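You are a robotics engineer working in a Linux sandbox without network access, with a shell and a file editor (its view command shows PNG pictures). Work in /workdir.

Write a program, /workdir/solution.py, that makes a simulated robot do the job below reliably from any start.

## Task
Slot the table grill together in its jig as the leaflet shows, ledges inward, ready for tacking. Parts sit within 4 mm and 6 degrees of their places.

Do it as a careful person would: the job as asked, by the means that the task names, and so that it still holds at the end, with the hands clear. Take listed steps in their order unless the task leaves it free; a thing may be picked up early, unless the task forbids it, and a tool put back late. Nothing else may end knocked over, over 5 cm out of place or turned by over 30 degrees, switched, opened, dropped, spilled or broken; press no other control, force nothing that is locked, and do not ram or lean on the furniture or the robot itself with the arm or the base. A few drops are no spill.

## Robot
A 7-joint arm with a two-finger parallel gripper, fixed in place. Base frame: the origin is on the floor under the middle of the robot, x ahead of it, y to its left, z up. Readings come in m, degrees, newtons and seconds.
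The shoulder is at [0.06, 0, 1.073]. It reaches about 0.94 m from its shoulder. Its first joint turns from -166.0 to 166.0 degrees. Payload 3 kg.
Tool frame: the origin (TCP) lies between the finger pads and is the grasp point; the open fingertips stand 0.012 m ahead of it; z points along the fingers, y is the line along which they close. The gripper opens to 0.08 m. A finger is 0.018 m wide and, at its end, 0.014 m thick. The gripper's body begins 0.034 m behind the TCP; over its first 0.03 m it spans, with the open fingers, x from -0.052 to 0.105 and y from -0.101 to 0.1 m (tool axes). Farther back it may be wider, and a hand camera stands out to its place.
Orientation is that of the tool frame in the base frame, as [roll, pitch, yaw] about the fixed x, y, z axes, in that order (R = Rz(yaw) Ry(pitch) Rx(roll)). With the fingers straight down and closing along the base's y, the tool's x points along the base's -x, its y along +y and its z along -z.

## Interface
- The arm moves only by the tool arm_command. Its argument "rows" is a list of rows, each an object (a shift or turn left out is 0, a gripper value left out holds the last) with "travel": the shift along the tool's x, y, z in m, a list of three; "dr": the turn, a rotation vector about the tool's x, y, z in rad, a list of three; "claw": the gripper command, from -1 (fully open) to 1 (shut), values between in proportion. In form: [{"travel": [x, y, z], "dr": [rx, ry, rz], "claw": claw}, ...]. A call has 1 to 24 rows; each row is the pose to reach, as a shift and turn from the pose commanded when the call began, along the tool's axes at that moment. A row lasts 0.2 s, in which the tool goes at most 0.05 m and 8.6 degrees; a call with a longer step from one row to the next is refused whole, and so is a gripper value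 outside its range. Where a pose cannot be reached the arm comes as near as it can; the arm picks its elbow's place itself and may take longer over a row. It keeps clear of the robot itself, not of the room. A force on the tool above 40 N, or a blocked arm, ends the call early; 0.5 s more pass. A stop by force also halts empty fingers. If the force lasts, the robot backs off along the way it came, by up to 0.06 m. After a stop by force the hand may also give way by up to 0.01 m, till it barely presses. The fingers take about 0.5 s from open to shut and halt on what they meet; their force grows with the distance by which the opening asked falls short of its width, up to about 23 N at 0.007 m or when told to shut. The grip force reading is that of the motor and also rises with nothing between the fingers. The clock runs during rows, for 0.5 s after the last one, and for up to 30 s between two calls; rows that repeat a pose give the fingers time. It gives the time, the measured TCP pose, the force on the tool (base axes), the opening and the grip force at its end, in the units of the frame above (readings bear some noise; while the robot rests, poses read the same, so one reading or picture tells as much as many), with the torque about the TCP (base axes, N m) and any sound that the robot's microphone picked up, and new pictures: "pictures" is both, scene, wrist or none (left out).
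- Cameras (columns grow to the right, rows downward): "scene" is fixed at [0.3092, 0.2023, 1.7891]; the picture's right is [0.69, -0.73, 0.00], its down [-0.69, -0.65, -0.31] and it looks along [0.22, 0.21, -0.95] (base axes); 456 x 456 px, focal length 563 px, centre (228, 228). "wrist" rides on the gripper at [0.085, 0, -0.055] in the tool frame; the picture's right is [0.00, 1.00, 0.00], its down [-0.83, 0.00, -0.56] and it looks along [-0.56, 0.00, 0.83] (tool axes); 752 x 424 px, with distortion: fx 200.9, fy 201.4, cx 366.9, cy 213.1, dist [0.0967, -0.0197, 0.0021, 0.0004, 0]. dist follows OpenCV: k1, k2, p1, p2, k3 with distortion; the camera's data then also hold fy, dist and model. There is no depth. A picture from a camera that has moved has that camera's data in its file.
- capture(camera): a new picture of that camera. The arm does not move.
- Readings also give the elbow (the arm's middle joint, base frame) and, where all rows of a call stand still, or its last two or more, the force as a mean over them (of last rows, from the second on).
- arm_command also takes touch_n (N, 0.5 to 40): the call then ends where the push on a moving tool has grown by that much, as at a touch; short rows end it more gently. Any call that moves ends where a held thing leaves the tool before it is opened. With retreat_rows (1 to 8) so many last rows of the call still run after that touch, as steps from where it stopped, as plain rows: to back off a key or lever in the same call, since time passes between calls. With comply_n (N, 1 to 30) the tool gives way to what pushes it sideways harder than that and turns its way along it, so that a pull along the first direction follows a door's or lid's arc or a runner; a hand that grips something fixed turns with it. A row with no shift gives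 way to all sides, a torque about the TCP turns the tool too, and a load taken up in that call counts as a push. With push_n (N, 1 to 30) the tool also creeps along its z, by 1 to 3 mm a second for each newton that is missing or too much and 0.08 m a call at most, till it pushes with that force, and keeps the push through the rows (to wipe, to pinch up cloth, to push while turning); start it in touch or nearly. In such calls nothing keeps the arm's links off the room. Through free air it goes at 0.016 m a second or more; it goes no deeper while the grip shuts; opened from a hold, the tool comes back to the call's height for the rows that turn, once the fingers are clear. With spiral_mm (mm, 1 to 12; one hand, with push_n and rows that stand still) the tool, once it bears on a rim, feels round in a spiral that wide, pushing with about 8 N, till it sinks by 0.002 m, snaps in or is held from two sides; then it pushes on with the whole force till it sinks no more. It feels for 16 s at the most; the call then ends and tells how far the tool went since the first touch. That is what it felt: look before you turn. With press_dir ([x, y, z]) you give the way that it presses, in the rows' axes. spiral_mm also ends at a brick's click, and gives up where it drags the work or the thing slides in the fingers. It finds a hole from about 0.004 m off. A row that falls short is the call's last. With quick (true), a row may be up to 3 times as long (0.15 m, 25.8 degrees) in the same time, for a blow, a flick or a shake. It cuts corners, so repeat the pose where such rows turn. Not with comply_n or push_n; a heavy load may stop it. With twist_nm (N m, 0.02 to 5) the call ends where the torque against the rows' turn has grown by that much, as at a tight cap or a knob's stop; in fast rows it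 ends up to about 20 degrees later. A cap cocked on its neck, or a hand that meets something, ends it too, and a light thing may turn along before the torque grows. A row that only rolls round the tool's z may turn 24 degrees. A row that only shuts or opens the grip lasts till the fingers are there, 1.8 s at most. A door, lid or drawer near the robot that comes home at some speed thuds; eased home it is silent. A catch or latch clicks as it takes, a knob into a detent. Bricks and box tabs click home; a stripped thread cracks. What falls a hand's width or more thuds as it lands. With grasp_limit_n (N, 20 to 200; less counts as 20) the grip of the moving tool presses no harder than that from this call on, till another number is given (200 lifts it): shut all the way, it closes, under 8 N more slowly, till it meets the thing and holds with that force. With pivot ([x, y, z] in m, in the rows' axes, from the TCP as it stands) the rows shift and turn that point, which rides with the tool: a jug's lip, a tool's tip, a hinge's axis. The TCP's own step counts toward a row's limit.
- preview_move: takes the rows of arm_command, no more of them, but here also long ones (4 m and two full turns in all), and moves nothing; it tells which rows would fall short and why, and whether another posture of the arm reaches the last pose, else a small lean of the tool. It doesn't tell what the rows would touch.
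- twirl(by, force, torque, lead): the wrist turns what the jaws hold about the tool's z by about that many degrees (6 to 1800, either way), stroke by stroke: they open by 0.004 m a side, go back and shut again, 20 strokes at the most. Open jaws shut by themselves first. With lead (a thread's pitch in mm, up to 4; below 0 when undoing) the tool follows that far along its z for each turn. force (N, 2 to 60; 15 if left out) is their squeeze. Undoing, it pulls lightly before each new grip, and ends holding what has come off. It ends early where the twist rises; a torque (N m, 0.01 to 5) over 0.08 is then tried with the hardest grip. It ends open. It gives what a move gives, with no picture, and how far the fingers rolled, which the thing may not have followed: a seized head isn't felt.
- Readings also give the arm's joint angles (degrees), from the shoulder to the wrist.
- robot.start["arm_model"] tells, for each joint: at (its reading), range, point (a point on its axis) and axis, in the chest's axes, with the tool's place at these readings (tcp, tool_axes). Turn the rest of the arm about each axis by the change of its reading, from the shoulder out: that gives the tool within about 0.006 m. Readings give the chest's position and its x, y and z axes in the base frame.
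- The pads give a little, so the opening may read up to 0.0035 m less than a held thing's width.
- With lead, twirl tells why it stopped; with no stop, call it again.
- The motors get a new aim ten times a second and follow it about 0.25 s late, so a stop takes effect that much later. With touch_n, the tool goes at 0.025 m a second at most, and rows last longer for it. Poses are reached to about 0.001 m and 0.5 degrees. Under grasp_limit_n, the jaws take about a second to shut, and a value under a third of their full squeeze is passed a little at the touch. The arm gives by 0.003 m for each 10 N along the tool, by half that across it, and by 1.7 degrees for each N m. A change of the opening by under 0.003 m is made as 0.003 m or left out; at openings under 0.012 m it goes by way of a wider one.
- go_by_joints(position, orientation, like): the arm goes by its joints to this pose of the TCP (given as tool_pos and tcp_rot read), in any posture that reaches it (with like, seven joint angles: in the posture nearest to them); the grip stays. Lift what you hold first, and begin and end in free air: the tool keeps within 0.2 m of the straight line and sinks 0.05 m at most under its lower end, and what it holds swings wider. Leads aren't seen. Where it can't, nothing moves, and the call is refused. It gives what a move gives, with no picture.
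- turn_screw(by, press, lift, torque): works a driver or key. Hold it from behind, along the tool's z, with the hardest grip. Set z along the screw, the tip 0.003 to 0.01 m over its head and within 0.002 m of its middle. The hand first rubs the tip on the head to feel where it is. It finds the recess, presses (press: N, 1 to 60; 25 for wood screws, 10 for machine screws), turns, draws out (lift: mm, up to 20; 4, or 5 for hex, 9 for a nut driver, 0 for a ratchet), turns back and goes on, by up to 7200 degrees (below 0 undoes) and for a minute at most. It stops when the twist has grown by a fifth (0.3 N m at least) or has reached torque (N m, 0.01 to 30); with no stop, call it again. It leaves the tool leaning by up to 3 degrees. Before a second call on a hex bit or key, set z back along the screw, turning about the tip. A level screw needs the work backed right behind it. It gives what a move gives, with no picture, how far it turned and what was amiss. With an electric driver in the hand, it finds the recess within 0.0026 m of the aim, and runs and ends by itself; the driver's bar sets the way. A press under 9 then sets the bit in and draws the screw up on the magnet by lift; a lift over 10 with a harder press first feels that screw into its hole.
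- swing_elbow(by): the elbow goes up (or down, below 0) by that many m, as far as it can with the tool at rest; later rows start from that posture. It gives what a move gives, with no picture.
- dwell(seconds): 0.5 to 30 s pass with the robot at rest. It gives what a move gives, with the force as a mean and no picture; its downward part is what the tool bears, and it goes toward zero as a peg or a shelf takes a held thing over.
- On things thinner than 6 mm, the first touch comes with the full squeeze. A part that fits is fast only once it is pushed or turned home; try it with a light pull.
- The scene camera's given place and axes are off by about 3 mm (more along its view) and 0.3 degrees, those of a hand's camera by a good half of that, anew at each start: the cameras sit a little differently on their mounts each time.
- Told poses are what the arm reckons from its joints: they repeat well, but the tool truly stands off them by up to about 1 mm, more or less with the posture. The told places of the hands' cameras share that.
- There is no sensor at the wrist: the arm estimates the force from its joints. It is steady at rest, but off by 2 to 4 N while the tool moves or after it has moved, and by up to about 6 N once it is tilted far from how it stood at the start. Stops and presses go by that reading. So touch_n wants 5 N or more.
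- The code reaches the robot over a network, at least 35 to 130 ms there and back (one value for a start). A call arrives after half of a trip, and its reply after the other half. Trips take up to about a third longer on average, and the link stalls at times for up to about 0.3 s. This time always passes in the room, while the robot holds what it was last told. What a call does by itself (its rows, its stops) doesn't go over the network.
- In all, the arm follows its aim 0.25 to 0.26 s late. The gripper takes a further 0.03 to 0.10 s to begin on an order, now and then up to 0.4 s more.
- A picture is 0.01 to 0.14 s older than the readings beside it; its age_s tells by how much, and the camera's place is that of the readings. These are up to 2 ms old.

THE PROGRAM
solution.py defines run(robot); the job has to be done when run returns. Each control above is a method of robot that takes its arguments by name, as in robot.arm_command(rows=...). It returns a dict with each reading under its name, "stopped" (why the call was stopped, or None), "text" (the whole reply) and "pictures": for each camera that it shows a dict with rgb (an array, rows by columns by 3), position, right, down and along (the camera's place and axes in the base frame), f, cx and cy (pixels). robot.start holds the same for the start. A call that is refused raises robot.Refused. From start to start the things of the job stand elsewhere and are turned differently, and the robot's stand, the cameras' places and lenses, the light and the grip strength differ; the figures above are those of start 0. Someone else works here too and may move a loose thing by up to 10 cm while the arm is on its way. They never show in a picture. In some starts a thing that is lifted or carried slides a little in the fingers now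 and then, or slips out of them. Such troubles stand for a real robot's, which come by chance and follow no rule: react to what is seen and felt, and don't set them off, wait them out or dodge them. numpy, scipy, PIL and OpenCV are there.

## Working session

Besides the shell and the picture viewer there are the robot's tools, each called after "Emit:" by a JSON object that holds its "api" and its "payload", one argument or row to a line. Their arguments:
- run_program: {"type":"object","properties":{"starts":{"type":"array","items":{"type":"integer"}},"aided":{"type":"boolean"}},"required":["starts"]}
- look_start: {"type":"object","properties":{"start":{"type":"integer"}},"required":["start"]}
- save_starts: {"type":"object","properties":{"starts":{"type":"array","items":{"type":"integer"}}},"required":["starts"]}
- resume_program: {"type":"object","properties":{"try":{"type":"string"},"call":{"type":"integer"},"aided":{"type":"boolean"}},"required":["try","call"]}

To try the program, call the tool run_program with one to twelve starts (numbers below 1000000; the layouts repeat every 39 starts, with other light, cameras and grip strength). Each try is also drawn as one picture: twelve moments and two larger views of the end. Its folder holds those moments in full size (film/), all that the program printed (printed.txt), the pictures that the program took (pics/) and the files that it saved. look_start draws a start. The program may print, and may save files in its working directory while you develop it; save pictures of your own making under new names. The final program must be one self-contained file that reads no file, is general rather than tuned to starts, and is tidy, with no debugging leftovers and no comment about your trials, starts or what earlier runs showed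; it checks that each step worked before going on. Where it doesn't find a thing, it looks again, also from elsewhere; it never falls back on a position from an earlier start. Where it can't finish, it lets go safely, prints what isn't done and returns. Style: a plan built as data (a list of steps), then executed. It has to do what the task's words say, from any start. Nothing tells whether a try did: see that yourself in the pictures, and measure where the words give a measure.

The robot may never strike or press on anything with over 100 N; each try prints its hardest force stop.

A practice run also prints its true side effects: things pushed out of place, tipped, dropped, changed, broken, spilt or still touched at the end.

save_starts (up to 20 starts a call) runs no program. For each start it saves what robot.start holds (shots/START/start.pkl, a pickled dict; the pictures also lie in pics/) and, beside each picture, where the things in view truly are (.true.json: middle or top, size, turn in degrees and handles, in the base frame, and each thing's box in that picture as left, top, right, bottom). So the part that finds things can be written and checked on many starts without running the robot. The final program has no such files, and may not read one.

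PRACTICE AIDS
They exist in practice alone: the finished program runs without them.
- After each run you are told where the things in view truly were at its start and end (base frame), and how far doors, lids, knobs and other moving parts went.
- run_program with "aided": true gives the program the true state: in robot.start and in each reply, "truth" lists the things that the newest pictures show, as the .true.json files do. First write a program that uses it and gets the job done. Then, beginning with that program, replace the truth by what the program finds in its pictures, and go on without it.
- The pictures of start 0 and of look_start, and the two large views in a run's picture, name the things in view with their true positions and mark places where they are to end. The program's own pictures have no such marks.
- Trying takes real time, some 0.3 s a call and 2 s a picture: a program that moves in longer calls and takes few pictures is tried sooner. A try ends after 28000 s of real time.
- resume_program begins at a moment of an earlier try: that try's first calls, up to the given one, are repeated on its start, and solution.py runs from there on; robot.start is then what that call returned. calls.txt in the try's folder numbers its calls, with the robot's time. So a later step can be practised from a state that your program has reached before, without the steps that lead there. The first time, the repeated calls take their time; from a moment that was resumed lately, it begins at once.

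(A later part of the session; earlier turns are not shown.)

```bash
cd /workdir && cat src/50_grasps.py && sed -n 1,250p src/60_job.py
```

```text
# ---------------------------------------------------------------- grasps and the room for them

FINGERTIP = 12.3
LOW_THINGS, TALL_THINGS = 29, 170
FINGER_BOX = np.array([(-11, -67, -34), (11, 67, FINGERTIP)])
HAND_BOXES = np.array([
    [(-21, -102, -75), (21, 102, -34)], [(-28, -102, -125), (28, 102, -75)],
    [(-55, -18, -82), (0, 18, -44)], [(72, -14, -84), (109, 14, -49)], [(0, -6, -102), (85, 6, -70)],
    [(-46, -92, -165), (46, 46, -110)], [(-60, -60, -300), (60, 60, -165)]], float)


@dataclass(eq=False)
class Grasp:
    """A tool pose in a part's frame, the opening to come with, and how awkward it is."""
    pose: np.ndarray
    opening: float
    cost: float


def grasps(x, z, openings, shifts=(0,), pitches=(0,), rolls=(0,), depths=(None,)):
    """Grasps about the point (x, z) of a part; a depth is how far the lowest finger corner goes below it."""
    found = []
    for opening, shift, pitch, roll, depth, yaw in itertools.product(openings, shifts, pitches, rolls, depths, (0, 180)):
        cost = (shift / 30) ** 2 + (pitch / 12) ** 2 + (roll / 4) ** 2 + (openings[0] - opening) / 6 + yaw / 1800
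        back = 0
        if depth is not None:
            corner = 9 * abs(np.sin(np.radians(pitch))) + (opening / 2 + 14.5) * abs(np.sin(np.radians(roll)))
            back = FINGERTIP - (depth - corner) / np.cos(np.radians(pitch))
            bite = FINGERTIP - back + 9 * abs(np.tan(np.radians(pitch)))
            cost += (depths[0] - depth) / 6 + max(0, 3.5 - bite) * 2 if bite > 1.2 else np.inf
        found.append(Grasp(hand((x + shift, 0, z), yaw, pitch, roll) @ pose((0, 0, -back)), opening, cost))
    return sorted((grasp for grasp in found if grasp.cost < np.inf), key=lambda grasp: grasp.cost)


@dataclass
class Kind:
    """What the hand needs to know of a part: entry is the height over its place at which it meets its guides."""
    name: str
    width: float
    entry: float
    slide: float
    turns: tuple
    grasps: list


KINDS = {
    END: Kind('end plate', 3, 14, 32, (0,), grasps(0, 84, (16, 12))),
    SIDE: Kind('side plate', 3, 65, 32, (0, 180), grasps(0, 44, (16, 12))),
    CHARCOAL: Kind('charcoal plate', 4, 60, 10, (0, 180), grasps(0, 30, (22, 14), span(12, 12), span(30, 10), span(20, 4))),
    ROD: Kind('rod', 9.2, 10, 8, (0, 180),
              grasps(0, 0, (22, 16), (*span(48, 12), *span(72, 3)[:8], *span(72, 3)[-8:]), span(40, 10), span(6, 3),
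                     (11, 7, 4.4, 2.8))),
    HANDLE: Kind('handle', 25, 24, 10, (0,), grasps(19.5, 14.5, (40, 32), (0,), span(20, 10), span(8, 4))),
}


def box_distance(points, boxes):
    return min(np.maximum(low - points, points - high).max(1).min(initial=99) for low, high in boxes)


def lowest(T, boxes):
    return (np.minimum(boxes[:, 0] * T[2, :3], boxes[:, 1] * T[2, :3]).sum(1) + T[2, 3]).min()


class Room:
    """The free space among things and clutter."""

    def __init__(self, things, clutter):
        self.points = np.vstack([clutter, *(thing.cloud for thing in things)])
        high = self.points[self.points[:, 2] > 18]
        self.high = high[np.unique(np.round(high / 5), axis=0, return_index=True)[1]]
        self.tree = cKDTree(self.points)

    def for_fingers(self, T, opening):
        """The clearance of the fingers, in which that under their tips counts fivefold."""
        half = opening / 2
        boxes = np.array([[(-9, -half - 14.5, -8), (9, half + 14.5, FINGERTIP)],
                          [(-10, -half - 20, -15), (10, half + 20, -8)],
                          [(-11, -half - 27, -34), (11, half + 27, -15)]])
        near = apply(inv(T), self.points[self.tree.query_ball_point(T[:3, 3], half + 48)])
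        return min(box_distance(near * (1, 1, 5), boxes * (1, 1, 5)), 5 * lowest(T, boxes))

    def for_hand(self, T):
        near = self.high[(abs(self.high[:, :2] - T[:2, 3]) < 200).all(1) & (self.high[:, 2] > T[2, 3] - 30)]
        return min(box_distance(apply(inv(T), near), HAND_BOXES), lowest(T, HAND_BOXES))

    def for_part(self, thing):
        return self.tree.query(thing.cloud[::3], distance_upper_bound=40)[0].min()

    def headroom(self, T, boxes, margin=13):
        """The height at which the tool lifts these boxes over all things here but the very tall."""
        upright = pose(T[:3, 3], heading(T[:3, 1]))
        corners = apply(inv(upright) @ T, [list(itertools.product(*box.T)) for box in boxes])
        low, high = corners.min(1), corners.max(1)
        points = self.high[(self.high[:, 2] > LOW_THINGS) & (self.high[:, 2] < TALL_THINGS)]
        flat = apply(inv(upright), points)[:, None, :2]
        under = ((flat > low[:, :2] - margin) & (flat < high[:, :2] + margin)).all(2)
        return (np.max(under * points[:, 2:], 0, initial=LOW_THINGS) - low[:, 2]).max() + margin

    def tightness(self, T, opening):
        """A cost that grows as the hand's clearances shrink; infinite where it does not fit."""
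        fingers = self.for_fingers(T, opening)
        body = self.for_hand(T) if fingers > 0.8 else 0
        return max(0, 5 - fingers) + max(0, 12 - body) / 2 if body > 1.5 else np.inf


# ---------------------------------------------------------------- the job

CLEAR_HEIGHT = 135
JIG_VIEWS = [(0, 0, 200), (-90, 28, 170), (-90, 0, 150), (0, 0, 150), (90, 0, 150), (90, 28, 170), (180, 0, 150)]
BENCH_VIEWS = [(30, -290), (-140, -330), (-150, -90), (-150, 160), (-10, 200), (60, -130), (60, 60)]
BENCH_AREA = (-10, -90), (290, 460)


def squared(relative):
    """A part's pose in the tool frame once the pads have closed flat on it."""
    y = np.array([0, np.sign(relative[1, 1]), 0])
    x = unit(relative[:3, 0] * (1, 0, 1))
    axes = np.c_[x, y, np.cross(x, y)]
    return placed(-axes @ (inv(relative)[:3, 3] * (1, 0, 1)), axes)


class Job:
    def __init__(self, robot, places):
        self.arm, self.places = Arm(robot), places
        self.fixtures, self.loose, self.fitted = [Thing(JIG, np.eye(4))], [], {}
        self.views, self.bench, self.clutter = [], None, np.zeros((0, 3))
        self.held = self.origin = None

    # -------- what stands where

    @property
    def things(self):
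        return [*self.fixtures, *self.fitted.values(), *self.loose]

    def room(self, *without):
        return Room([thing for thing in self.things if thing not in without], self.clutter)

    def parts(self, shape):
        return [part for part in self.loose if part.shape is shape]

    def wanted(self, shape):
        return sum(place.shape is shape and place not in self.fitted for place in self.places)

    def spot_jig(self):
        """Look for the jig with both cameras, turning the arm aside between looks."""
        arm = self.arm
        for bearing in (None, 70, -30, 20, -80, 120):
            if bearing is not None:
                arm.move(pose(SHOULDER * (1, 1, 0), bearing) @ hand((400, 0, BENCH_HEIGHT + 350)))
            for look in (arm.overview, arm.look):
                guess = guess_jig(look())
                if guess is not None:
                    return guess
        raise Trouble('the jig was not found')

    def measure_jig(self):
        """Set the bench frame on the jig and calibrate the hand camera by it."""
        arm = self.arm
        arm.frame = np.eye(4)
        arm.frame = self.spot_jig()
        arm.move(hand((-60, 0, 300)), gap=80)
        views = []
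        for yaw, pitch, height in JIG_VIEWS:
            if arm.reaches(hand((0, 0, height), yaw, pitch)):
                arm.move(hand((0, 0, height), yaw, pitch))
                views.append(arm.look())
        steps = lattice(span(16, 2), span(16, 2), rz=span(6, 1.5))
        jig, mount = calibrate(views, search(views, Thing(JIG, np.eye(4)), steps)[0].pose)
        if jig.score < 0.35:
            raise Trouble('the jig could not be measured')
        arm.frame, arm.mount = arm.frame @ jig.pose, mount
        for view in views:
            view.camera, view.tool = inv(jig.pose) @ view.camera, inv(jig.pose) @ view.tool
        self.views = views

    def survey(self):
        """Look the whole bench over and note the parts, the racks and all else that stands there."""
        views, self.views = self.views, []
        for x, y in BENCH_VIEWS + ([] if views else [(-40, 60), (-40, -80)]):
            poses = [hand((x - back, y, 190), 0, pitch) for back in (0, 30, 60, 90) for pitch in (10, 0, -10)]
            for T in filter(self.arm.reaches, poses):
                self.travel(T, 80)
                views.append(self.arm.look())
                break
        self.take_stock(views)

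    def take_stock(self, views):
        self.loose = []
        for shapes in ((END, SIDE), (ROD, HANDLE, CHARCOAL)):
            bench = Map(views, *BENCH_AREA, [*self.fitted.values(), *self.loose])
            for shape in filter(self.wanted, shapes):
                self.loose += bench.find(shape)[:self.wanted(shape)]
        if not any(thing.shape is ROD_RACK for thing in self.fixtures):
            self.fixtures += bench.find(ROD_RACK)[:1]
        if not any(thing.shape is PLATE_RACK for thing in self.fixtures):
            self.fixtures += [Thing(PLATE_RACK, plate.pose) for plate in self.parts(END) + self.parts(SIDE)]
        self.bench = bench.bench()
        self.clutter = Map(views, *BENCH_AREA, self.things).clutter(self.bench, ALL_LEVELS)

    def viewpoint(self, thing, aside, room, height=CLEAR_HEIGHT + 10):
        """A tool pose from which the camera sees the whole thing, so far aside of its long axis."""
        outward = unit((thing.at - self.arm.shoulder) * (1, 1, 0))
        spot = thing.at * (1, 1, 0) + aside * unit(np.cross((0, 0, 1), thing.pose[:3, 0]))
        along, now = heading(thing.pose[:3, 0]), lean_and_yaw(self.arm.aim)[1]
        options = []
        for yaw, back, pitch, rise in itertools.product((along, along + 180, 0, 180), (0, 40, 80, 120, -50, -100),
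                                                        (0, -15, 20), (0, 45)):
            T = hand(spot - back * outward + (0, 0, height + rise), yaw, pitch)
            seen = apply(inv(T @ MOUNT), thing.cloud[::40])
            down = seen[:, 1] / seen[:, 2]
            turn = abs(lean_and_yaw(self.arm.frame @ T)[1] - now)
            cost = abs(back) / 40 + abs(pitch) / 15 + rise / 30 + turn / 200 + 6 * np.mean((down < -0.95) | (down > 0.3))
            options.append((cost, T))
        for _, T in sorted(options, key=lambda option: option[0]):
            if self.arm.reaches(T) and room.for_hand(T) > 12:
                return T
        raise Trouble('there is no place to look from')

    def look_at(self, thing, asides=(55, -55), **options):
        room, views = self.room(), []
        for aside in asides:
            self.travel(self.viewpoint(thing, aside, room, **options), 80)
            views.append(self.arm.look())
        return views

    def locate(self, part):
        """Look at a loose part from close by and put its pose right; gives None if it is gone."""
        for _ in range(3):
            views = self.look_at(part, height=max(CLEAR_HEIGHT + 10, part.cloud[:, 2].max() + 55))
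            others = [thing for thing in self.things if thing is not part]
            tall = [thing for thing in others if thing.shape in (END, SIDE) or thing in self.fitted.values()]
            near = Map(views, part.at[:2], (190, 190), tall)
            if part.at[2] > 3 and part.shape is not ROD:
                guesses = [Thing(part.shape, part.pose @ pose(yaw=turn)) for turn in (0, 180)]
                found = [near.settle(guesses, lattice(span(9, 1.5), span(3, 1), rx=span(3, 1)), STANDING)]
            else:
                found = near.find(part.shape)
            twins = [thing for thing in self.parts(part.shape) if thing is not part]
            found = [new for new in found if new.score > 0.17 and all(norm(new.at - old.at) > 12 for old in twins)]
            if not found:
                return None
            new = min(found, key=lambda thing: norm(thing.at - part.at))
            moved, part.pose = norm(new.at - part.at), new.pose
            if moved < 30:
                fresh = Map(views, part.at[:2], (110, 110), self.things).clutter(self.bench, LOW_LEVELS)
                kept = (abs(self.clutter[:, :2] - part.at[:2]) > 108).any(1) | (self.clutter[:, 2] > 25)
                self.clutter = np.vstack([self.clutter[kept], fresh])
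                return part
        return None

    def inspect(self, place, views):
        """Fit a part at its place; it counts as fitted only if it is seen to sit there."""
        self.fitted.pop(place, None)
        others = self.things
        if place.shape is ROD:
            seen = trace_rod(views, place.pose, [thing for thing in others if thing.shape in (ROD, HANDLE)])
        else:
            steps = lattice(span(6, 1.5), span(4.5, 1.5), span(4, 2), rx=span(3, 1.5) if place.shape is END else (0,))
            seen = best_fit(views, [place] + search(views, place, steps, others), (3, 3, 3, 3, 2, 2), others)
        miss = offset(place.pose, seen.pose)
        if seen.score > (0.5 if place.shape is ROD else 0.2) and norm(miss[:3]) < 2.8 and norm(miss[3:]) < 5:
            self.fitted[place] = seen
        return seen

    # -------- moving about

    def raised(self, T, height):
        """The pose T at this height, moved away from the robot where the arm cannot fold so far."""
        T = shifted(T, z=height - T[2, 3])
        outward = unit((T[:3, 3] - self.arm.shoulder)[:2])
        while self.arm.stretch(T) < NEAREST:
            T = shifted(T, *4 * outward)
        return T

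    def route(self, stops, room):
        """A path by way of these poses that passes over all things: low with a part in hand, else high."""
        arm, boxes = self.arm, [*HAND_BOXES, FINGER_BOX]
        if self.held:
            boxes.append(np.array([self.held.cloud.min(0), self.held.cloud.max(0)]))
        poses = stops[:1] + [T for A, B in zip(stops, stops[1:]) for T in arm.path(A, B, 32)]
        needs = np.array([max(room.headroom(T, boxes), T[2, 3], 0 if self.held else CLEAR_HEIGHT) for T in poses])
        needs = np.minimum(np.maximum.accumulate(needs), np.maximum.accumulate(needs[::-1])[::-1])
        apart = abs(np.arange(len(needs)) - np.arange(len(needs))[:, None])
        poses = [self.raised(T, z) for T, z in zip(poses, (needs - 30 * np.maximum(apart - 1, 0)).max(1))]
        corners = [stops[0], self.raised(stops[0], min(stops[0][2, 3] + 25, poses[0][2, 3])), *poses, stops[-1]]
        return [T for i, (A, B) in enumerate(zip(corners, corners[1:])) if norm(offset(A, B)) > 0.5
                for T in arm.path(A, B, 48 if 1 < i <= len(poses) else 30 if i else 13)] or stops[-1:]

    def travel(self, T, gap=None):
        """Go to T over the top of everything, and by way of the front where something tall is in the way."""
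        arm, room = self.arm, self.room()
        if not self.held and arm.tool[2, 3] < CLEAR_HEIGHT - 10:
            arm.move(self.raised(arm.commanded, CLEAR_HEIGHT))
        if not self.held:
            arm.raise_elbow()
        ends = [arm.commanded, T]
        for radius in (None, 520, 400):
            front = [shifted(P, *unit((P[:3, 3] - arm.shoulder)[:2]) * radius + (arm.shoulder - P[:3, 3])[:2])
                     for P in ends if radius]
            path = self.route([ends[0], *front, T], room)
            if all(room.for_hand(P) > min(6, room.for_hand(ends[0]), room.for_hand(T)) - 1 for P in path):
                break
        arm.go(path, gap)

    def tool_for(self, T):
        """The tool pose that brings the held part to the pose T."""
        return T @ inv(self.held.pose)

    def fit_cost(self, room, shape, T, opening):
        """How tight it is for the hand to put a part down or pick it up at the tool pose T."""
        if not all(self.arm.reaches(shifted(T, z=z)) for z in (0, 40)):
            return np.inf
        return room.tightness(T, opening)

    def best_turn(self, room, target, relative):
        """Of the poses that the target stands for, the one easiest for a part so held, and its cost."""
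        kind = KINDS[target.shape]
        poses = [target.pose @ pose(yaw=turn) for turn in kind.turns]
        costs = [self.fit_cost(room, target.shape, T @ inv(relative), kind.width + 4)
                 + abs(heading((T @ inv(relative) @ DOWN)[:3, 0])) / 360 for T in poses]
        return poses[np.argmin(costs)], min(costs)

    def plan_grasp(self, part, room, target=None, limit=np.inf):
        """The best grasp of a part and its cost; one that cannot take it straight to the target costs more."""
        best, least = None, limit
        for grasp in KINDS[part.shape].grasps:
            if grasp.cost >= least:
                break
            cost = grasp.cost + self.fit_cost(room, part.shape, part.pose @ grasp.pose, grasp.opening)
            if target and cost < least:
                cost += min(self.best_turn(room, target, squared(inv(grasp.pose)))[1] / 4, 8)
            if cost < least:
                best, least = grasp, cost
        return best, least

    def pick(self, part, grasp):
        """Close the fingers on a part; for a rod that lies flat they go down till they touch."""
        arm, kind = self.arm, KINDS[part.shape]
        T = part.pose @ grasp.pose
        self.travel(shifted(T, z=kind.slide + 22), grasp.opening)
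        trim = arm.trim(shifted(T, z=kind.slide + 22))
        deeper = 2 if part.shape is ROD and (T @ (0, 0, FINGERTIP, 1))[2] > part.at[2] - 5 else 0
        if arm.feel(shifted(T, *trim - (0, 0, deeper)), 5, 6) and arm.tool[2, 3] > T[2, 3] + 2.5:
            raise Trouble(f'the fingers met something on the way to the {kind.name}')
        arm.grip(0)
        if abs(arm.gap - kind.width) > 2.2:
            arm.grip(max(grasp.opening, arm.gap + 6))
            raise Trouble(f'the fingers missed the {kind.name}')
        arm.holding = True
        self.held, self.origin = Thing(part.shape, squared(inv(arm.tool) @ part.pose)), Thing(part.shape, part.pose)
        self.loose.remove(part)

    def read_grip(self):
        """See how the held part sits between the pads, for it may have slid."""
        view, shape = self.arm.look(), self.held.shape
```

```bash
cd /workdir && sed -n 250,470p src/60_job.py; cat dev/t_log.py dev/build.sh dev/L.sh dev/sub.py dev/d.py
```

```text
        view, shape = self.arm.look(), self.held.shape
        seen, pads = Thing(shape, view.tool @ self.held.pose), inv(self.held.pose)[:3, 3]
        slides = np.arange(-KINDS[shape].slide, 2, 0.5)
        if shape is ROD:
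            seen.pose = centre_rod([view], seen.pose)
        elif shape in (END, SIDE):
            step = search_edge_on(view, seen, lattice(span(8, 0.5), z=slides, ry=span(12, 0.5)), pads)
            if abs(step).max() > 2.2:
                seen.pose = seen.pose @ pose(pads) @ nudge(step) @ pose(-pads)
        else:
            guesses = search([view], seen, lattice(span(6, 1), z=slides[::2], ry=span(18, 1.5)), keep=3, pivot=pads)
            seen = best_fit([view], [seen, *guesses], (2, 0.4, 2, 0.5, 2, 0.5))
        self.held = Thing(shape, inv(view.tool) @ seen.pose, seen.score)

    def hover(self, target, entry):
        """Bring the held part over a target and read the grip; gives the pose to lower it to, or None."""
        room = self.room()
        T, cost = self.best_turn(room, target, self.held.pose)
        if cost < np.inf:
            self.travel(self.tool_for(shifted(T, z=entry + 5 + KINDS[target.shape].slide)))
            self.read_grip()
            if self.fit_cost(room, target.shape, self.tool_for(T), KINDS[target.shape].width + 4) < np.inf:
                return T
        return None

    def feel_to(self, T, trim, step=3):
        """Move the held part to T as far as it goes; gives the height by which it stays above."""
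        self.arm.feel(shifted(self.tool_for(T), *trim), step)
        return (self.arm.tool @ self.held.pose)[2, 3] - T[2, 3]

    def line_up(self, T):
        self.arm.move(self.tool_for(T), step=12)
        return self.arm.trim(self.tool_for(T), self.held.at)

    def lower(self, T, trim, past=0):
        """Lower the held part to T, trying a little to each side where it catches."""
        for dx, dy in ((0, 0), (0, 1), (0, -1), (1, 0), (-1, 0), (1, 1), (-1, -1), (1, -1), (-1, 1)):
            aside = trim + 1.4 * T[:3, :2] @ (dx, dy) * (1, 1, 0)
            if dx or dy:
                self.arm.move(shifted(self.arm.commanded, z=3))
                self.arm.move(shifted(self.tool_for(T), *aside[:2], (self.arm.commanded - self.tool_for(T))[2, 3]))
            if self.feel_to(shifted(T, z=-past), aside) - past < (4.5 if self.held.shape is ROD else 2):
                return
        raise Trouble(f'the {KINDS[self.held.shape].name} would not go down')

    def mesh_side_plate(self, T):
        """Start a side plate's slots on the end plates, which may lean: one first, then drawn over to the other."""
        left, right = (apply(seen.pose, (0, 0, 70))[1] - place.at[1] for place, seen in
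                       sorted(self.fitted.items(), key=lambda item: -item[0].at[1]) if place.shape is END)
        drop = 9 if abs(left - right) > 2 else 0
        if not drop:
            left = right = (left + right) / 2

        def posed(shift, height, tilt):
            at = T[:3, 3] + (0, shift, height + tilt / 2)
            return pose(at, roll=-np.degrees(tilt / 160)) @ placed((0, 0, 0), T[:3, :3])

        trim = self.line_up(posed(left, 70, drop))
        self.lower(posed(left, 24, drop), trim)
        if drop:
            across = right + 0.6 * np.sign(left - right)
            self.feel_to(posed(across, 24, drop), trim, 2)
            self.lower(posed(across, 24, 0), trim)
        self.feel_to(posed(0, 22, 0), trim, 2)
        self.fitted.update({place: place for place in self.fitted if place.shape is END})
        return trim

    def release(self):
        arm, width = self.arm, KINDS[self.held.shape].width
        arm.holding, self.held = False, None
        arm.grip(max(14, width + 5))
        arm.move(shifted(arm.commanded, z=35), step=10)

    def put(self, target, entry, meshing=False):
        """Put the held part at the target; tells whether it could be taken there as it is held."""
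        for tries_left in (2, 1, 0):
            T = self.hover(target, entry)
            if T is None:
                return False
            try:
                self.lower(T, self.mesh_side_plate(T) if meshing else self.line_up(shifted(T, z=entry + 5)), 2)
                break
            except Trouble:
                if not (tries_left and self.arm.holding):
                    raise
        self.release()
        return True

    def resting_places(self, shape):
        """Places to lay a part aside, the handiest first."""
        if shape is ROD:
            racks = [thing.pose for thing in self.fixtures if thing.shape is ROD_RACK]
            notches = [rack @ pose((0, y, 20)) for rack in racks for y in span(80, 40)]
            yield from sorted(notches, key=lambda T: abs(norm(T[:2, 3]) - 250))
        if shape is CHARCOAL and not self.wanted(SIDE):
            yield pose((0, 0, 113))
        if shape in (END, SIDE):
            yield self.origin.pose
            return
        spots = itertools.product(np.arange(-200, 120, 25), np.arange(-330, 300, 25), (0, 90))
        for x, y, yaw in sorted(spots, key=lambda spot: np.hypot(spot[0] + 160, spot[1])):
            yield pose((x, y, 5 if shape is ROD else 0), yaw)

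    def lay_aside(self):
        """Put the held part down where it is out of the way and easy to take up again."""
        shape = self.held.shape
        room, later = self.room(), self.later_room()
        for T in self.resting_places(shape):
            spot, on_bench = Thing(shape, T), T[2, 3] < 6
            if on_bench and (room.for_part(spot) < 20 or depth_in(self.bench, spot.cloud[::9, :2]).min() < 25
                             or self.in_the_way(spot, later)):
                continue
            if shape is ROD and room.for_part(Thing(shape, shifted(T, z=10))) < 4.5:
                continue
            if self.put(spot, 22 if shape in (END, SIDE) else 8):
                self.loose.append(spot)
                return
        raise Trouble(f'there is no place to lay the {KINDS[shape].name} aside')

    def later_room(self, *without):
        """The room as it will be when the plates stand in the jig."""
        things = [thing for thing in self.things if thing.shape not in (END, SIDE) and thing not in without]
        return Room(things + [place for place in self.places if place.shape in (END, SIDE)], self.clutter)

    def in_the_way(self, part, later):
        on_jig = box_distance(part.cloud, np.array([[(-92, -100, 0), (92, 100, 60)]])) < 0
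        return on_jig or self.plan_grasp(part, later, limit=4)[0] is None

    def take(self, part, target=None):
        if not self.locate(part):
            self.loose.remove(part)
            raise Trouble(f'the {KINDS[part.shape].name} is not where it was')
        grasp, _ = self.plan_grasp(part, self.room(part), target)
        if grasp is None:
            raise Trouble(f'there is no room to grasp the {KINDS[part.shape].name}')
        self.pick(part, grasp)

    # -------- the steps

    def clear_jig(self):
        """Lay aside what lies on the jig or could hardly be grasped once the grill stands there."""
        for part in sorted(self.loose, key=lambda part: -part.at[2]):
            if part.shape in (END, SIDE) or not self.in_the_way(part, self.later_room(part)):
                continue
            on_jig = box_distance(part.cloud, np.array([[(-92, -100, 0), (92, 100, 60)]])) < 0
            if on_jig or self.plan_grasp(part, self.room(part))[1] < self.plan_grasp(part, self.later_room(part))[1] - 1:
                self.take(part)
                self.lay_aside()

    def fit(self, place):
        """Take a part, set it in its place and see that it sits there."""
        shape, kind = place.shape, KINDS[place.shape]
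        for _ in range(5):
            if place in self.fitted:
                return
            if not self.parts(shape):
                self.survey()
            if not self.parts(shape):
                raise Trouble(f'no {kind.name} was found')
            self.take(min(self.parts(shape), key=lambda part: self.plan_grasp(part, self.room(part), place, 20)[1]
                          + norm(part.at[:2]) / 500), place)
            if self.put(place, kind.entry, shape is SIDE):
                self.check(place)
            else:
                self.lay_aside()
        if place not in self.fitted:
            raise Trouble(f'the {kind.name} would not sit in its place')

    def check(self, place):
        self.fitted[place] = place
        inward = -np.sign(place.at[:2] @ place.pose[:2, 1] + 1e-6)
        seen = self.inspect(place, self.look_at(place, [0 if place.shape is ROD else 45 * inward], height=170))
        if place not in self.fitted:
            self.loose.append(seen)

    def recover(self):
        """Get the hand empty and clear after a trouble."""
        arm = self.arm
        if arm.holding:
            self.lay_aside()
        if self.held:
            self.held = None
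            self.survey()
        arm.move(shifted(arm.commanded, z=30), step=10)


PLACES = [
    ('the right end plate', Thing(END, pose((0, -80, 8)))),
    ('the left end plate', Thing(END, pose((0, 80, 8), 180))),
    ('the far side plate', Thing(SIDE, pose((60, 0, 48), 90))),
    ('the near side plate', Thing(SIDE, pose((-60, 0, 48), 90))),
    ('the charcoal plate', Thing(CHARCOAL, pose((0, 0, 53), 90))),
    *((f'rod {i + 1}', Thing(ROD, pose((0, y, 109)))) for i, y in enumerate(span(56, 28))),
    ('the right handle', Thing(HANDLE, pose((0, -80, 89), -90))),
    ('the left handle', Thing(HANDLE, pose((0, 80, 89), 90))),
]

PLAN = [
    ('find the jig', Job.measure_jig, ()),
    ('look the bench over', Job.survey, ()),
    ('clear the jig', Job.clear_jig, ()),
    *((f'fit {name}', Job.fit, (place,)) for name, place in PLACES),
]


def run(robot):
    job = Job(robot, [place for _, place in PLACES])
    for index, (name, action, arguments) in enumerate(PLAN):
        for _ in range(4):
            try:
                action(job, *arguments)
                break
            except Trouble as trouble:
                print(f'{name}: {trouble}')
                job.recover()
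        else:
            print('Not done:', ', '.join(step[0] for step in PLAN[index:]))
            return
    print('The grill is slotted together.')


# ======== development tail
import pickle,time,functools,traceback
np.set_printoptions(suppress=True,precision=1,linewidth=190)
LOG=[]; VIEWS=[]; STACK=[]; STATE={}
def pack(v):
    return dict(png=cv2.imencode('.png',v.rgb)[1],camera=v.camera,tool=v.tool,gap=v.gap,pic=dict(f=v.focal[0],fy=v.focal[1],cx=v.centre[0],cy=v.centre[1],dist=v.distortion))
SHAPES=dict(JIG=JIG,END=END,SIDE=SIDE,CHARCOAL=CHARCOAL,ROD=ROD,HANDLE=HANDLE,ROD_RACK=ROD_RACK,PLATE_RACK=PLATE_RACK)
def sname(sh): return next(k for k,v in SHAPES.items() if v is sh)
def fp(T): return '('+' '.join(f'{v:.1f}' for v in T[:3,3])+' | '+' '.join(f'{v:.1f}' for v in Rotation.from_matrix(T[:3,:3]).as_euler('ZYX',degrees=True))+')'
def ft(T): return 'tool'+fp(T@DOWN)
def fmt(a):
    if isinstance(a,Thing): return f'{sname(a.shape)}{fp(a.pose)}s{a.score:.2f}'
    if isinstance(a,Grasp): return f'G{fp(a.pose@DOWN)} o{a.opening} c{a.cost:.1f}'
    if isinstance(a,np.ndarray) and a.shape==(4,4): return fp(a)
    if isinstance(a,(list,tuple)): return '['+', '.join(fmt(x) for x in a)+']'
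    if isinstance(a,View): return f'v{getattr(a,"n","?")}'
    if isinstance(a,(float,np.floating)): return f'{a:.2f}'
    if isinstance(a,Room): return 'room'
    return str(a)
def log(*a):
    job=STATE.get('job'); LOG.append(f"{job.arm.reading['t'] if job else 0:6.1f} c{STATE.get('calls',0):<4d}"+' '*len(STACK)+' '.join(str(x) for x in a))
def things_of(job):
    f=lambda L:[(sname(t.shape),t.pose.copy(),t.score) for t in L]
    return dict(fixtures=f(job.fixtures),loose=f(job.loose),fitted=[(job.places.index(p),t.pose.copy()) for p,t in job.fitted.items()],held=f([job.held]) if job.held else None)
def wrap(cls,name,enter=True,after=None):
    if not hasattr(cls,name): return
    old=getattr(cls,name)
    @functools.wraps(old)
    def new(self,*a,**k):
        if enter: log(name,*map(fmt,a),*(f'{x}={fmt(y)}' for x,y in k.items()))
        STACK.append(name); t0=time.process_time()
        try: r=old(self,*a,**k)
        except Exception as e:
            STACK.pop(); log(name,'!!',type(e).__name__,e); raise
        STACK.pop(); dt=time.process_time()-t0
        if r is not None or after or dt>3: log(name,*([] if enter else map(fmt,a)),'->',fmt(r),after(self,*a) if after else '',f'cpu {dt:.0f}' if dt>3 else '')
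        return r
    setattr(cls,name,new)
_init=Job.__init__
def init(self,*a,**k): _init(self,*a,**k); STATE['job']=self
Job.__init__=init
_look=Arm.look
def look(self,*a,**k):
    v=_look(self,*a,**k); v.n=len(VIEWS); job=STATE['job']
    VIEWS.append(dict(pack(v),stack=list(STACK),t=self.reading['t'],truth=self.reading.get('truth'),frame=self.frame.copy(),mount=self.mount.copy(),clutter=job.clutter,**things_of(job)))
    log('look',v.n,ft(v.tool),f'gap {v.gap:.1f}'); return v
Arm.look=look
_cmd=Arm.command
def cmd(self,rows,**o):
    _cmd(self,rows,**o); STATE['calls']=STATE.get('calls',0)+1; r=self.reading
    if r['stopped'] or 'sound' in r['text'] or 'heard' in r['text']: log('   STOP',(r['stopped'] or '').replace('the force on the tool changed by as much as was asked','touch').split(';')[0],ft(self.tool),'F',r['wrist_force'],f'gap {self.gap:.1f}',[l for l in r['text'].split('\n') if 'sound' in l or 'heard' in l])
    elif STATE.get('verbose',1) and not o.get('pictures'): log('   .',len(rows),ft(self.tool),'F',r['wrist_force'],f"gap {self.gap:.1f} {r['grasp_force']}N J",[int(j) for j in r['joint angles']])
Arm.command=cmd
for n in 'measure_jig survey clear_jig fit take pick put hover lay_aside recover lower mesh_side_plate release check locate feel_to line_up inspect_all rescue push_rod'.split(): wrap(Job,n)
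wrap(Job,'take_stock',False,lambda j,v:'\n'+'\n'.join('              '+fmt(t) for t in j.things))
def true_held(j):
    C={'grill rod':(ROD,(0,0,0)),'grill handle':(HANDLE,(24.5,0,12)),'charcoal plate':(CHARCOAL,(0,0,14)),'end plate':(END,(0,6,52.5)),'side plate':(SIDE,(0,0,32.5))}
    for t in j.arm.reading.get('truth') or []:
        if t['name'] in C and C[t['name']][0] is j.held.shape:
            e=apply(inv(j.arm.told),np.array(t['centre'])*1000)-apply(j.held.pose,C[t['name']][1])
            if norm(e)<30: return f"true-seen {e} tilt {t['tilt']}"
    return ''
wrap(Job,'read_grip',False,lambda j,*a:fmt(j.held)+' '+true_held(j))
wrap(Job,'inspect',False,lambda j,p,*a:"OK" if p in j.fitted else "NO")
wrap(Job,'plan_grasp',False)
_re=Arm.raise_elbow
def re_(self):
    r=self.reading; _re(self)
    if r is not self.reading: STATE['calls']+=1; log('elbow',r['joint angles'],'->',self.reading['joint angles'],self.reading['stopped'],ft(self.tool),'lag',round(self.lag,1))
Arm.raise_elbow=re_
PLAN[:]=[(n,getattr(Job,a.__name__),x) for n,a,x in PLAN]
_run=run
def run(robot):
    t0=time.process_time()
    try: _run(robot)
    except Exception: print(traceback.format_exc()[-700:])
    job=STATE['job']; print('time',job.arm.reading['t'],'cpu',round(time.process_time()-t0),'views',len(VIEWS),'calls',STATE.get('calls'))
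    open('log.txt','w').write('\n'.join(LOG))
    pickle.dump(dict(views=VIEWS,frame=job.arm.frame,mount=job.arm.mount,clutter=job.clutter,bench=job.bench),open('views.pkl','wb'))
#!/bin/bash
# build.sh [tail.py]: solution.py from src parts (+ optional development tail)
cd /workdir; cat src/*.py > dev/prog.py
cat dev/prog.py $1 > solution.py
python -m py_compile solution.py && wc -l solution.py
#!/bin/bash
# L.sh start pattern [lines] [all]: the log of the newest run of a start from the first line that matches
d=$(ls -d /workdir/runs/*_start$1 | tail -1); [ -d /workdir/runs/$1 ] && d=/workdir/runs/$1
if [ -n "$4" ]; then awk "/$2/&&!f{f=1} f" $d/log.txt | cut -c1-190 | head -${3:-40}
else awk "/$2/&&!f{f=1} f" $d/log.txt | grep -v '  \. \|feel_to\|plan_grasp\|line_up\| -> True  $\|> None  cpu\| release$\| hover \| check \| locate [A-Z]\| take \| lower ' | cut -c1-190 | head -${3:-40}; fi
def sub(f,a,b):
    import glob
    f=glob.glob(f'/workdir/src/{f}*.py')[0]; s=open(f).read(); assert s.count(a)==1,(s.count(a),f,a); open(f,'w').write(s.replace(a,b))
def between(f,a,b,new):
    import glob
    f=glob.glob(f'/workdir/src/{f}*.py')[0]; s=open(f).read(); assert s.count(a)==1,(s.count(a),a); i=s.index(a); j=s.index(b,i+1) if b else len(s); open(f,'w').write(s[:i]+new+s[j:])
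import sys,pickle,glob,time,os; sys.path.insert(0,'/workdir/dev')
from prog import *
import prog
np.set_printoptions(suppress=True,precision=2,linewidth=190)
def unpack(d):
    return View(dict(d['pic'],rgb=cv2.imdecode(d['png'],1)),d['camera'],d['tool'],d['gap'])
def survey(s):
    d=pickle.load(open(sorted(glob.glob(f'/workdir/runs/*_start{s}/survey.pkl'))[-1],'rb')); d['views']=[unpack(v) for v in d['views']]
    j,m=calibrate(d['views'][:7],np.eye(4)); d['frame']=d['frame']@j.pose; d['mount']=m
    for v in d['views']: v.tool=inv(j.pose)@v.tool; v.camera=v.tool@m
    return d
def overlay(view,things,others=(),K=2,crop=True,size=(900,600),gain=1.3):
    im=cv2.convertScaleAbs(cv2.resize(view.rgb[:,:,::-1],None,fx=K,fy=K,interpolation=cv2.INTER_CUBIC),alpha=gain); all_=[]
    for t in things:
        X,D=view.outline(t,[o for o in others if o is not t])
        if not len(X): continue
        w=view.match(X,D,1.5)[1]; uv=view.project(X)[0]; all_.append(uv)
        for q,ww in zip(uv,w): cv2.circle(im,tuple(np.round((q+0.5)*K-0.5).astype(int).tolist()),max(1,K//2),(0,255,0) if ww>0.3 else (0,0,255),-1)
    if crop and all_:
        uv=np.vstack(all_); lo=np.maximum(uv.min(0)-15,0).astype(int)*K; hi=(uv.max(0)+15).astype(int)*K; im=im[lo[1]:hi[1],lo[0]:hi[0]]
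    return fitin(im,size)
def fitin(im,size):
    k=min(size[0]/im.shape[1],size[1]/im.shape[0]); im=cv2.resize(im,None,fx=k,fy=k,interpolation=cv2.INTER_AREA); c=np.zeros((size[1],size[0],3),np.uint8); c[:im.shape[0],:im.shape[1]]=im[:size[1],:size[0]]; return c
def show(ims,n=2,name='a'):
    ims=list(ims)
    while len(ims)%n: ims.append(0*ims[0])
    cv2.imwrite(f'/workdir/v/{name}.png',np.vstack([np.hstack(ims[i:i+n]) for i in range(0,len(ims),n)]))
NAMES={'grill rod':(ROD,(0,0,0)),'grill handle':(HANDLE,(24.5,0,12)),'charcoal plate':(CHARCOAL,(0,0,14)),'end plate':(END,(0,6,52.5)),'side plate':(SIDE,(0,0,32.5))}
def truth_of(d,shape):
    out=[]
    for t in d['truth']:
        if t['name'] in NAMES and NAMES[t['name']][0] is shape: out.append(inv(d['frame'])@pose(np.array(t['centre'])*1000,t.get('yaw',0))@pose(-np.array(NAMES[t['name']][1])))
    return out
def report(d,shape,things):
    TT=truth_of(d,shape); out=[]
    for t in things:
        e=min((offset(T,t.pose) for T in TT),key=lambda e:norm(e[:3]),default=None)
        ok=e is not None and norm(e[:3])<20
        out.append(f"{getattr(t,'strength',0):.2f}/{t.score:.2f}"+(f"[{e[0]:.1f} {e[1]:.1f} {e[2]:.1f} {(heading(t.pose[:,0])-heading(min(TT,key=lambda T:norm(T[:3,3]-t.at))[:,0])+90)%180-90:.1f}]" if ok else f" X({t.at[0]:.0f},{t.at[1]:.0f},{t.at[2]:.0f},{heading(t.pose[:,0]):.0f})"))
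    return f'({len(TT)}) '+'  '.join(out)
class Fake:
    def __init__(s): s.start=pickle.load(open('/workdir/shots/0/start.pkl','rb'))
def job_of(d):
    j=Job(Fake(),[p for _,p in PLACES]); j.arm.frame=d['frame']; j.arm.mount=d['mount']; j.take_stock(d['views']); return j
def planview(j,views,K=1):
    m=Map(views,*BENCH_AREA); im=np.ascontiguousarray(np.clip(m.layer(8)*[120,95,70],0,255).astype(np.uint8)[::-1,::-1,::-1]); top=m.cells[-1,-1]
    px=lambda P:np.round((top-P[:,:2])/CELL).astype(int)
    for z,c in ((21,(0,255,0)),(45,(0,255,255)),(61,(0,128,255)),(101,(0,0,255))):
        q=px(j.clutter[j.clutter[:,2]==z]); im[q[:,0],q[:,1]]=c
    for t in j.things: cv2.polylines(im,[cv2.convexHull(px(t.cloud)[:,::-1].astype(np.int32))],True,(255,0,255))
    cv2.polylines(im,[px(j.bench)[:,::-1].astype(np.int32)],True,(255,255,0))
    return im
SHAPES=dict(JIG=JIG,END=END,SIDE=SIDE,CHARCOAL=CHARCOAL,ROD=ROD,HANDLE=HANDLE,ROD_RACK=ROD_RACK,PLATE_RACK=PLATE_RACK)
def sname(sh): return next(k for k,v in SHAPES.items() if v is sh)
def fp(T): return '('+' '.join(f'{v:.1f}' for v in T[:3,3])+' | '+' '.join(f'{v:.1f}' for v in Rotation.from_matrix(T[:3,:3]).as_euler('ZYX',degrees=True))+')'
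def fmt(a): return f'{sname(a.shape)}{fp(a.pose)}s{a.score:.2f}' if isinstance(a,Thing) else '['+', '.join(map(fmt,a))+']'
class Run:
    def __init__(s,name):
        s.dir=sorted(glob.glob(f'/workdir/runs/{name}' if '_' in str(name) else f'/workdir/runs/*_start{name}'))[-1]
        s.d=pickle.load(open(s.dir+'/views.pkl','rb')); s.raw=s.d['views']; s.frame=s.d['frame']; s.mount=s.d['mount']
    def view(s,n):
        r=s.raw[n]; v=unpack(r); v.tool=inv(s.frame)@r['frame']@v.tool; v.camera=v.tool@s.mount; return v
    def views(s,ns): return [s.view(n) for n in ns]
    def survey(s):
        n=0
        while n<len(s.raw) and s.raw[n]['stack'][0] in('measure_jig','survey') : n+=1
        return s.views([i for i in range(n) if 'spot_jig' not in s.raw[i]['stack']])
    def things(s,n,kinds=('fixtures','loose','fitted')):
        r=s.raw[n]; out=[]
        for k in kinds: out+=[Thing(PLACES[t[0]][1].shape if k=='fitted' else SHAPES[t[0]],t[1]) for t in r[k]]
        return out
    def held(s,n):
        h=s.raw[n]['held'][0]; return Thing(SHAPES[h[0]],s.view(n).tool@h[1])
    def truth(s,n,shape): return truth_of(dict(truth=s.raw[n]['truth'],frame=s.frame),shape)
    def job(s,n):
        j=Job(Fake(),[p for _,p in PLACES]); j.arm.frame=s.frame; j.arm.mount=s.mount; r=s.raw[n]
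        j.fixtures=s.things(n,['fixtures']); j.loose=s.things(n,['loose']); j.fitted={PLACES[i][1]:Thing(PLACES[i][1].shape,T) for i,T in r['fitted']}
        j.clutter=r.get('clutter',s.d['clutter']); j.bench=s.d['bench']; j.arm.aim=s.frame@s.view(n).tool; return j
```

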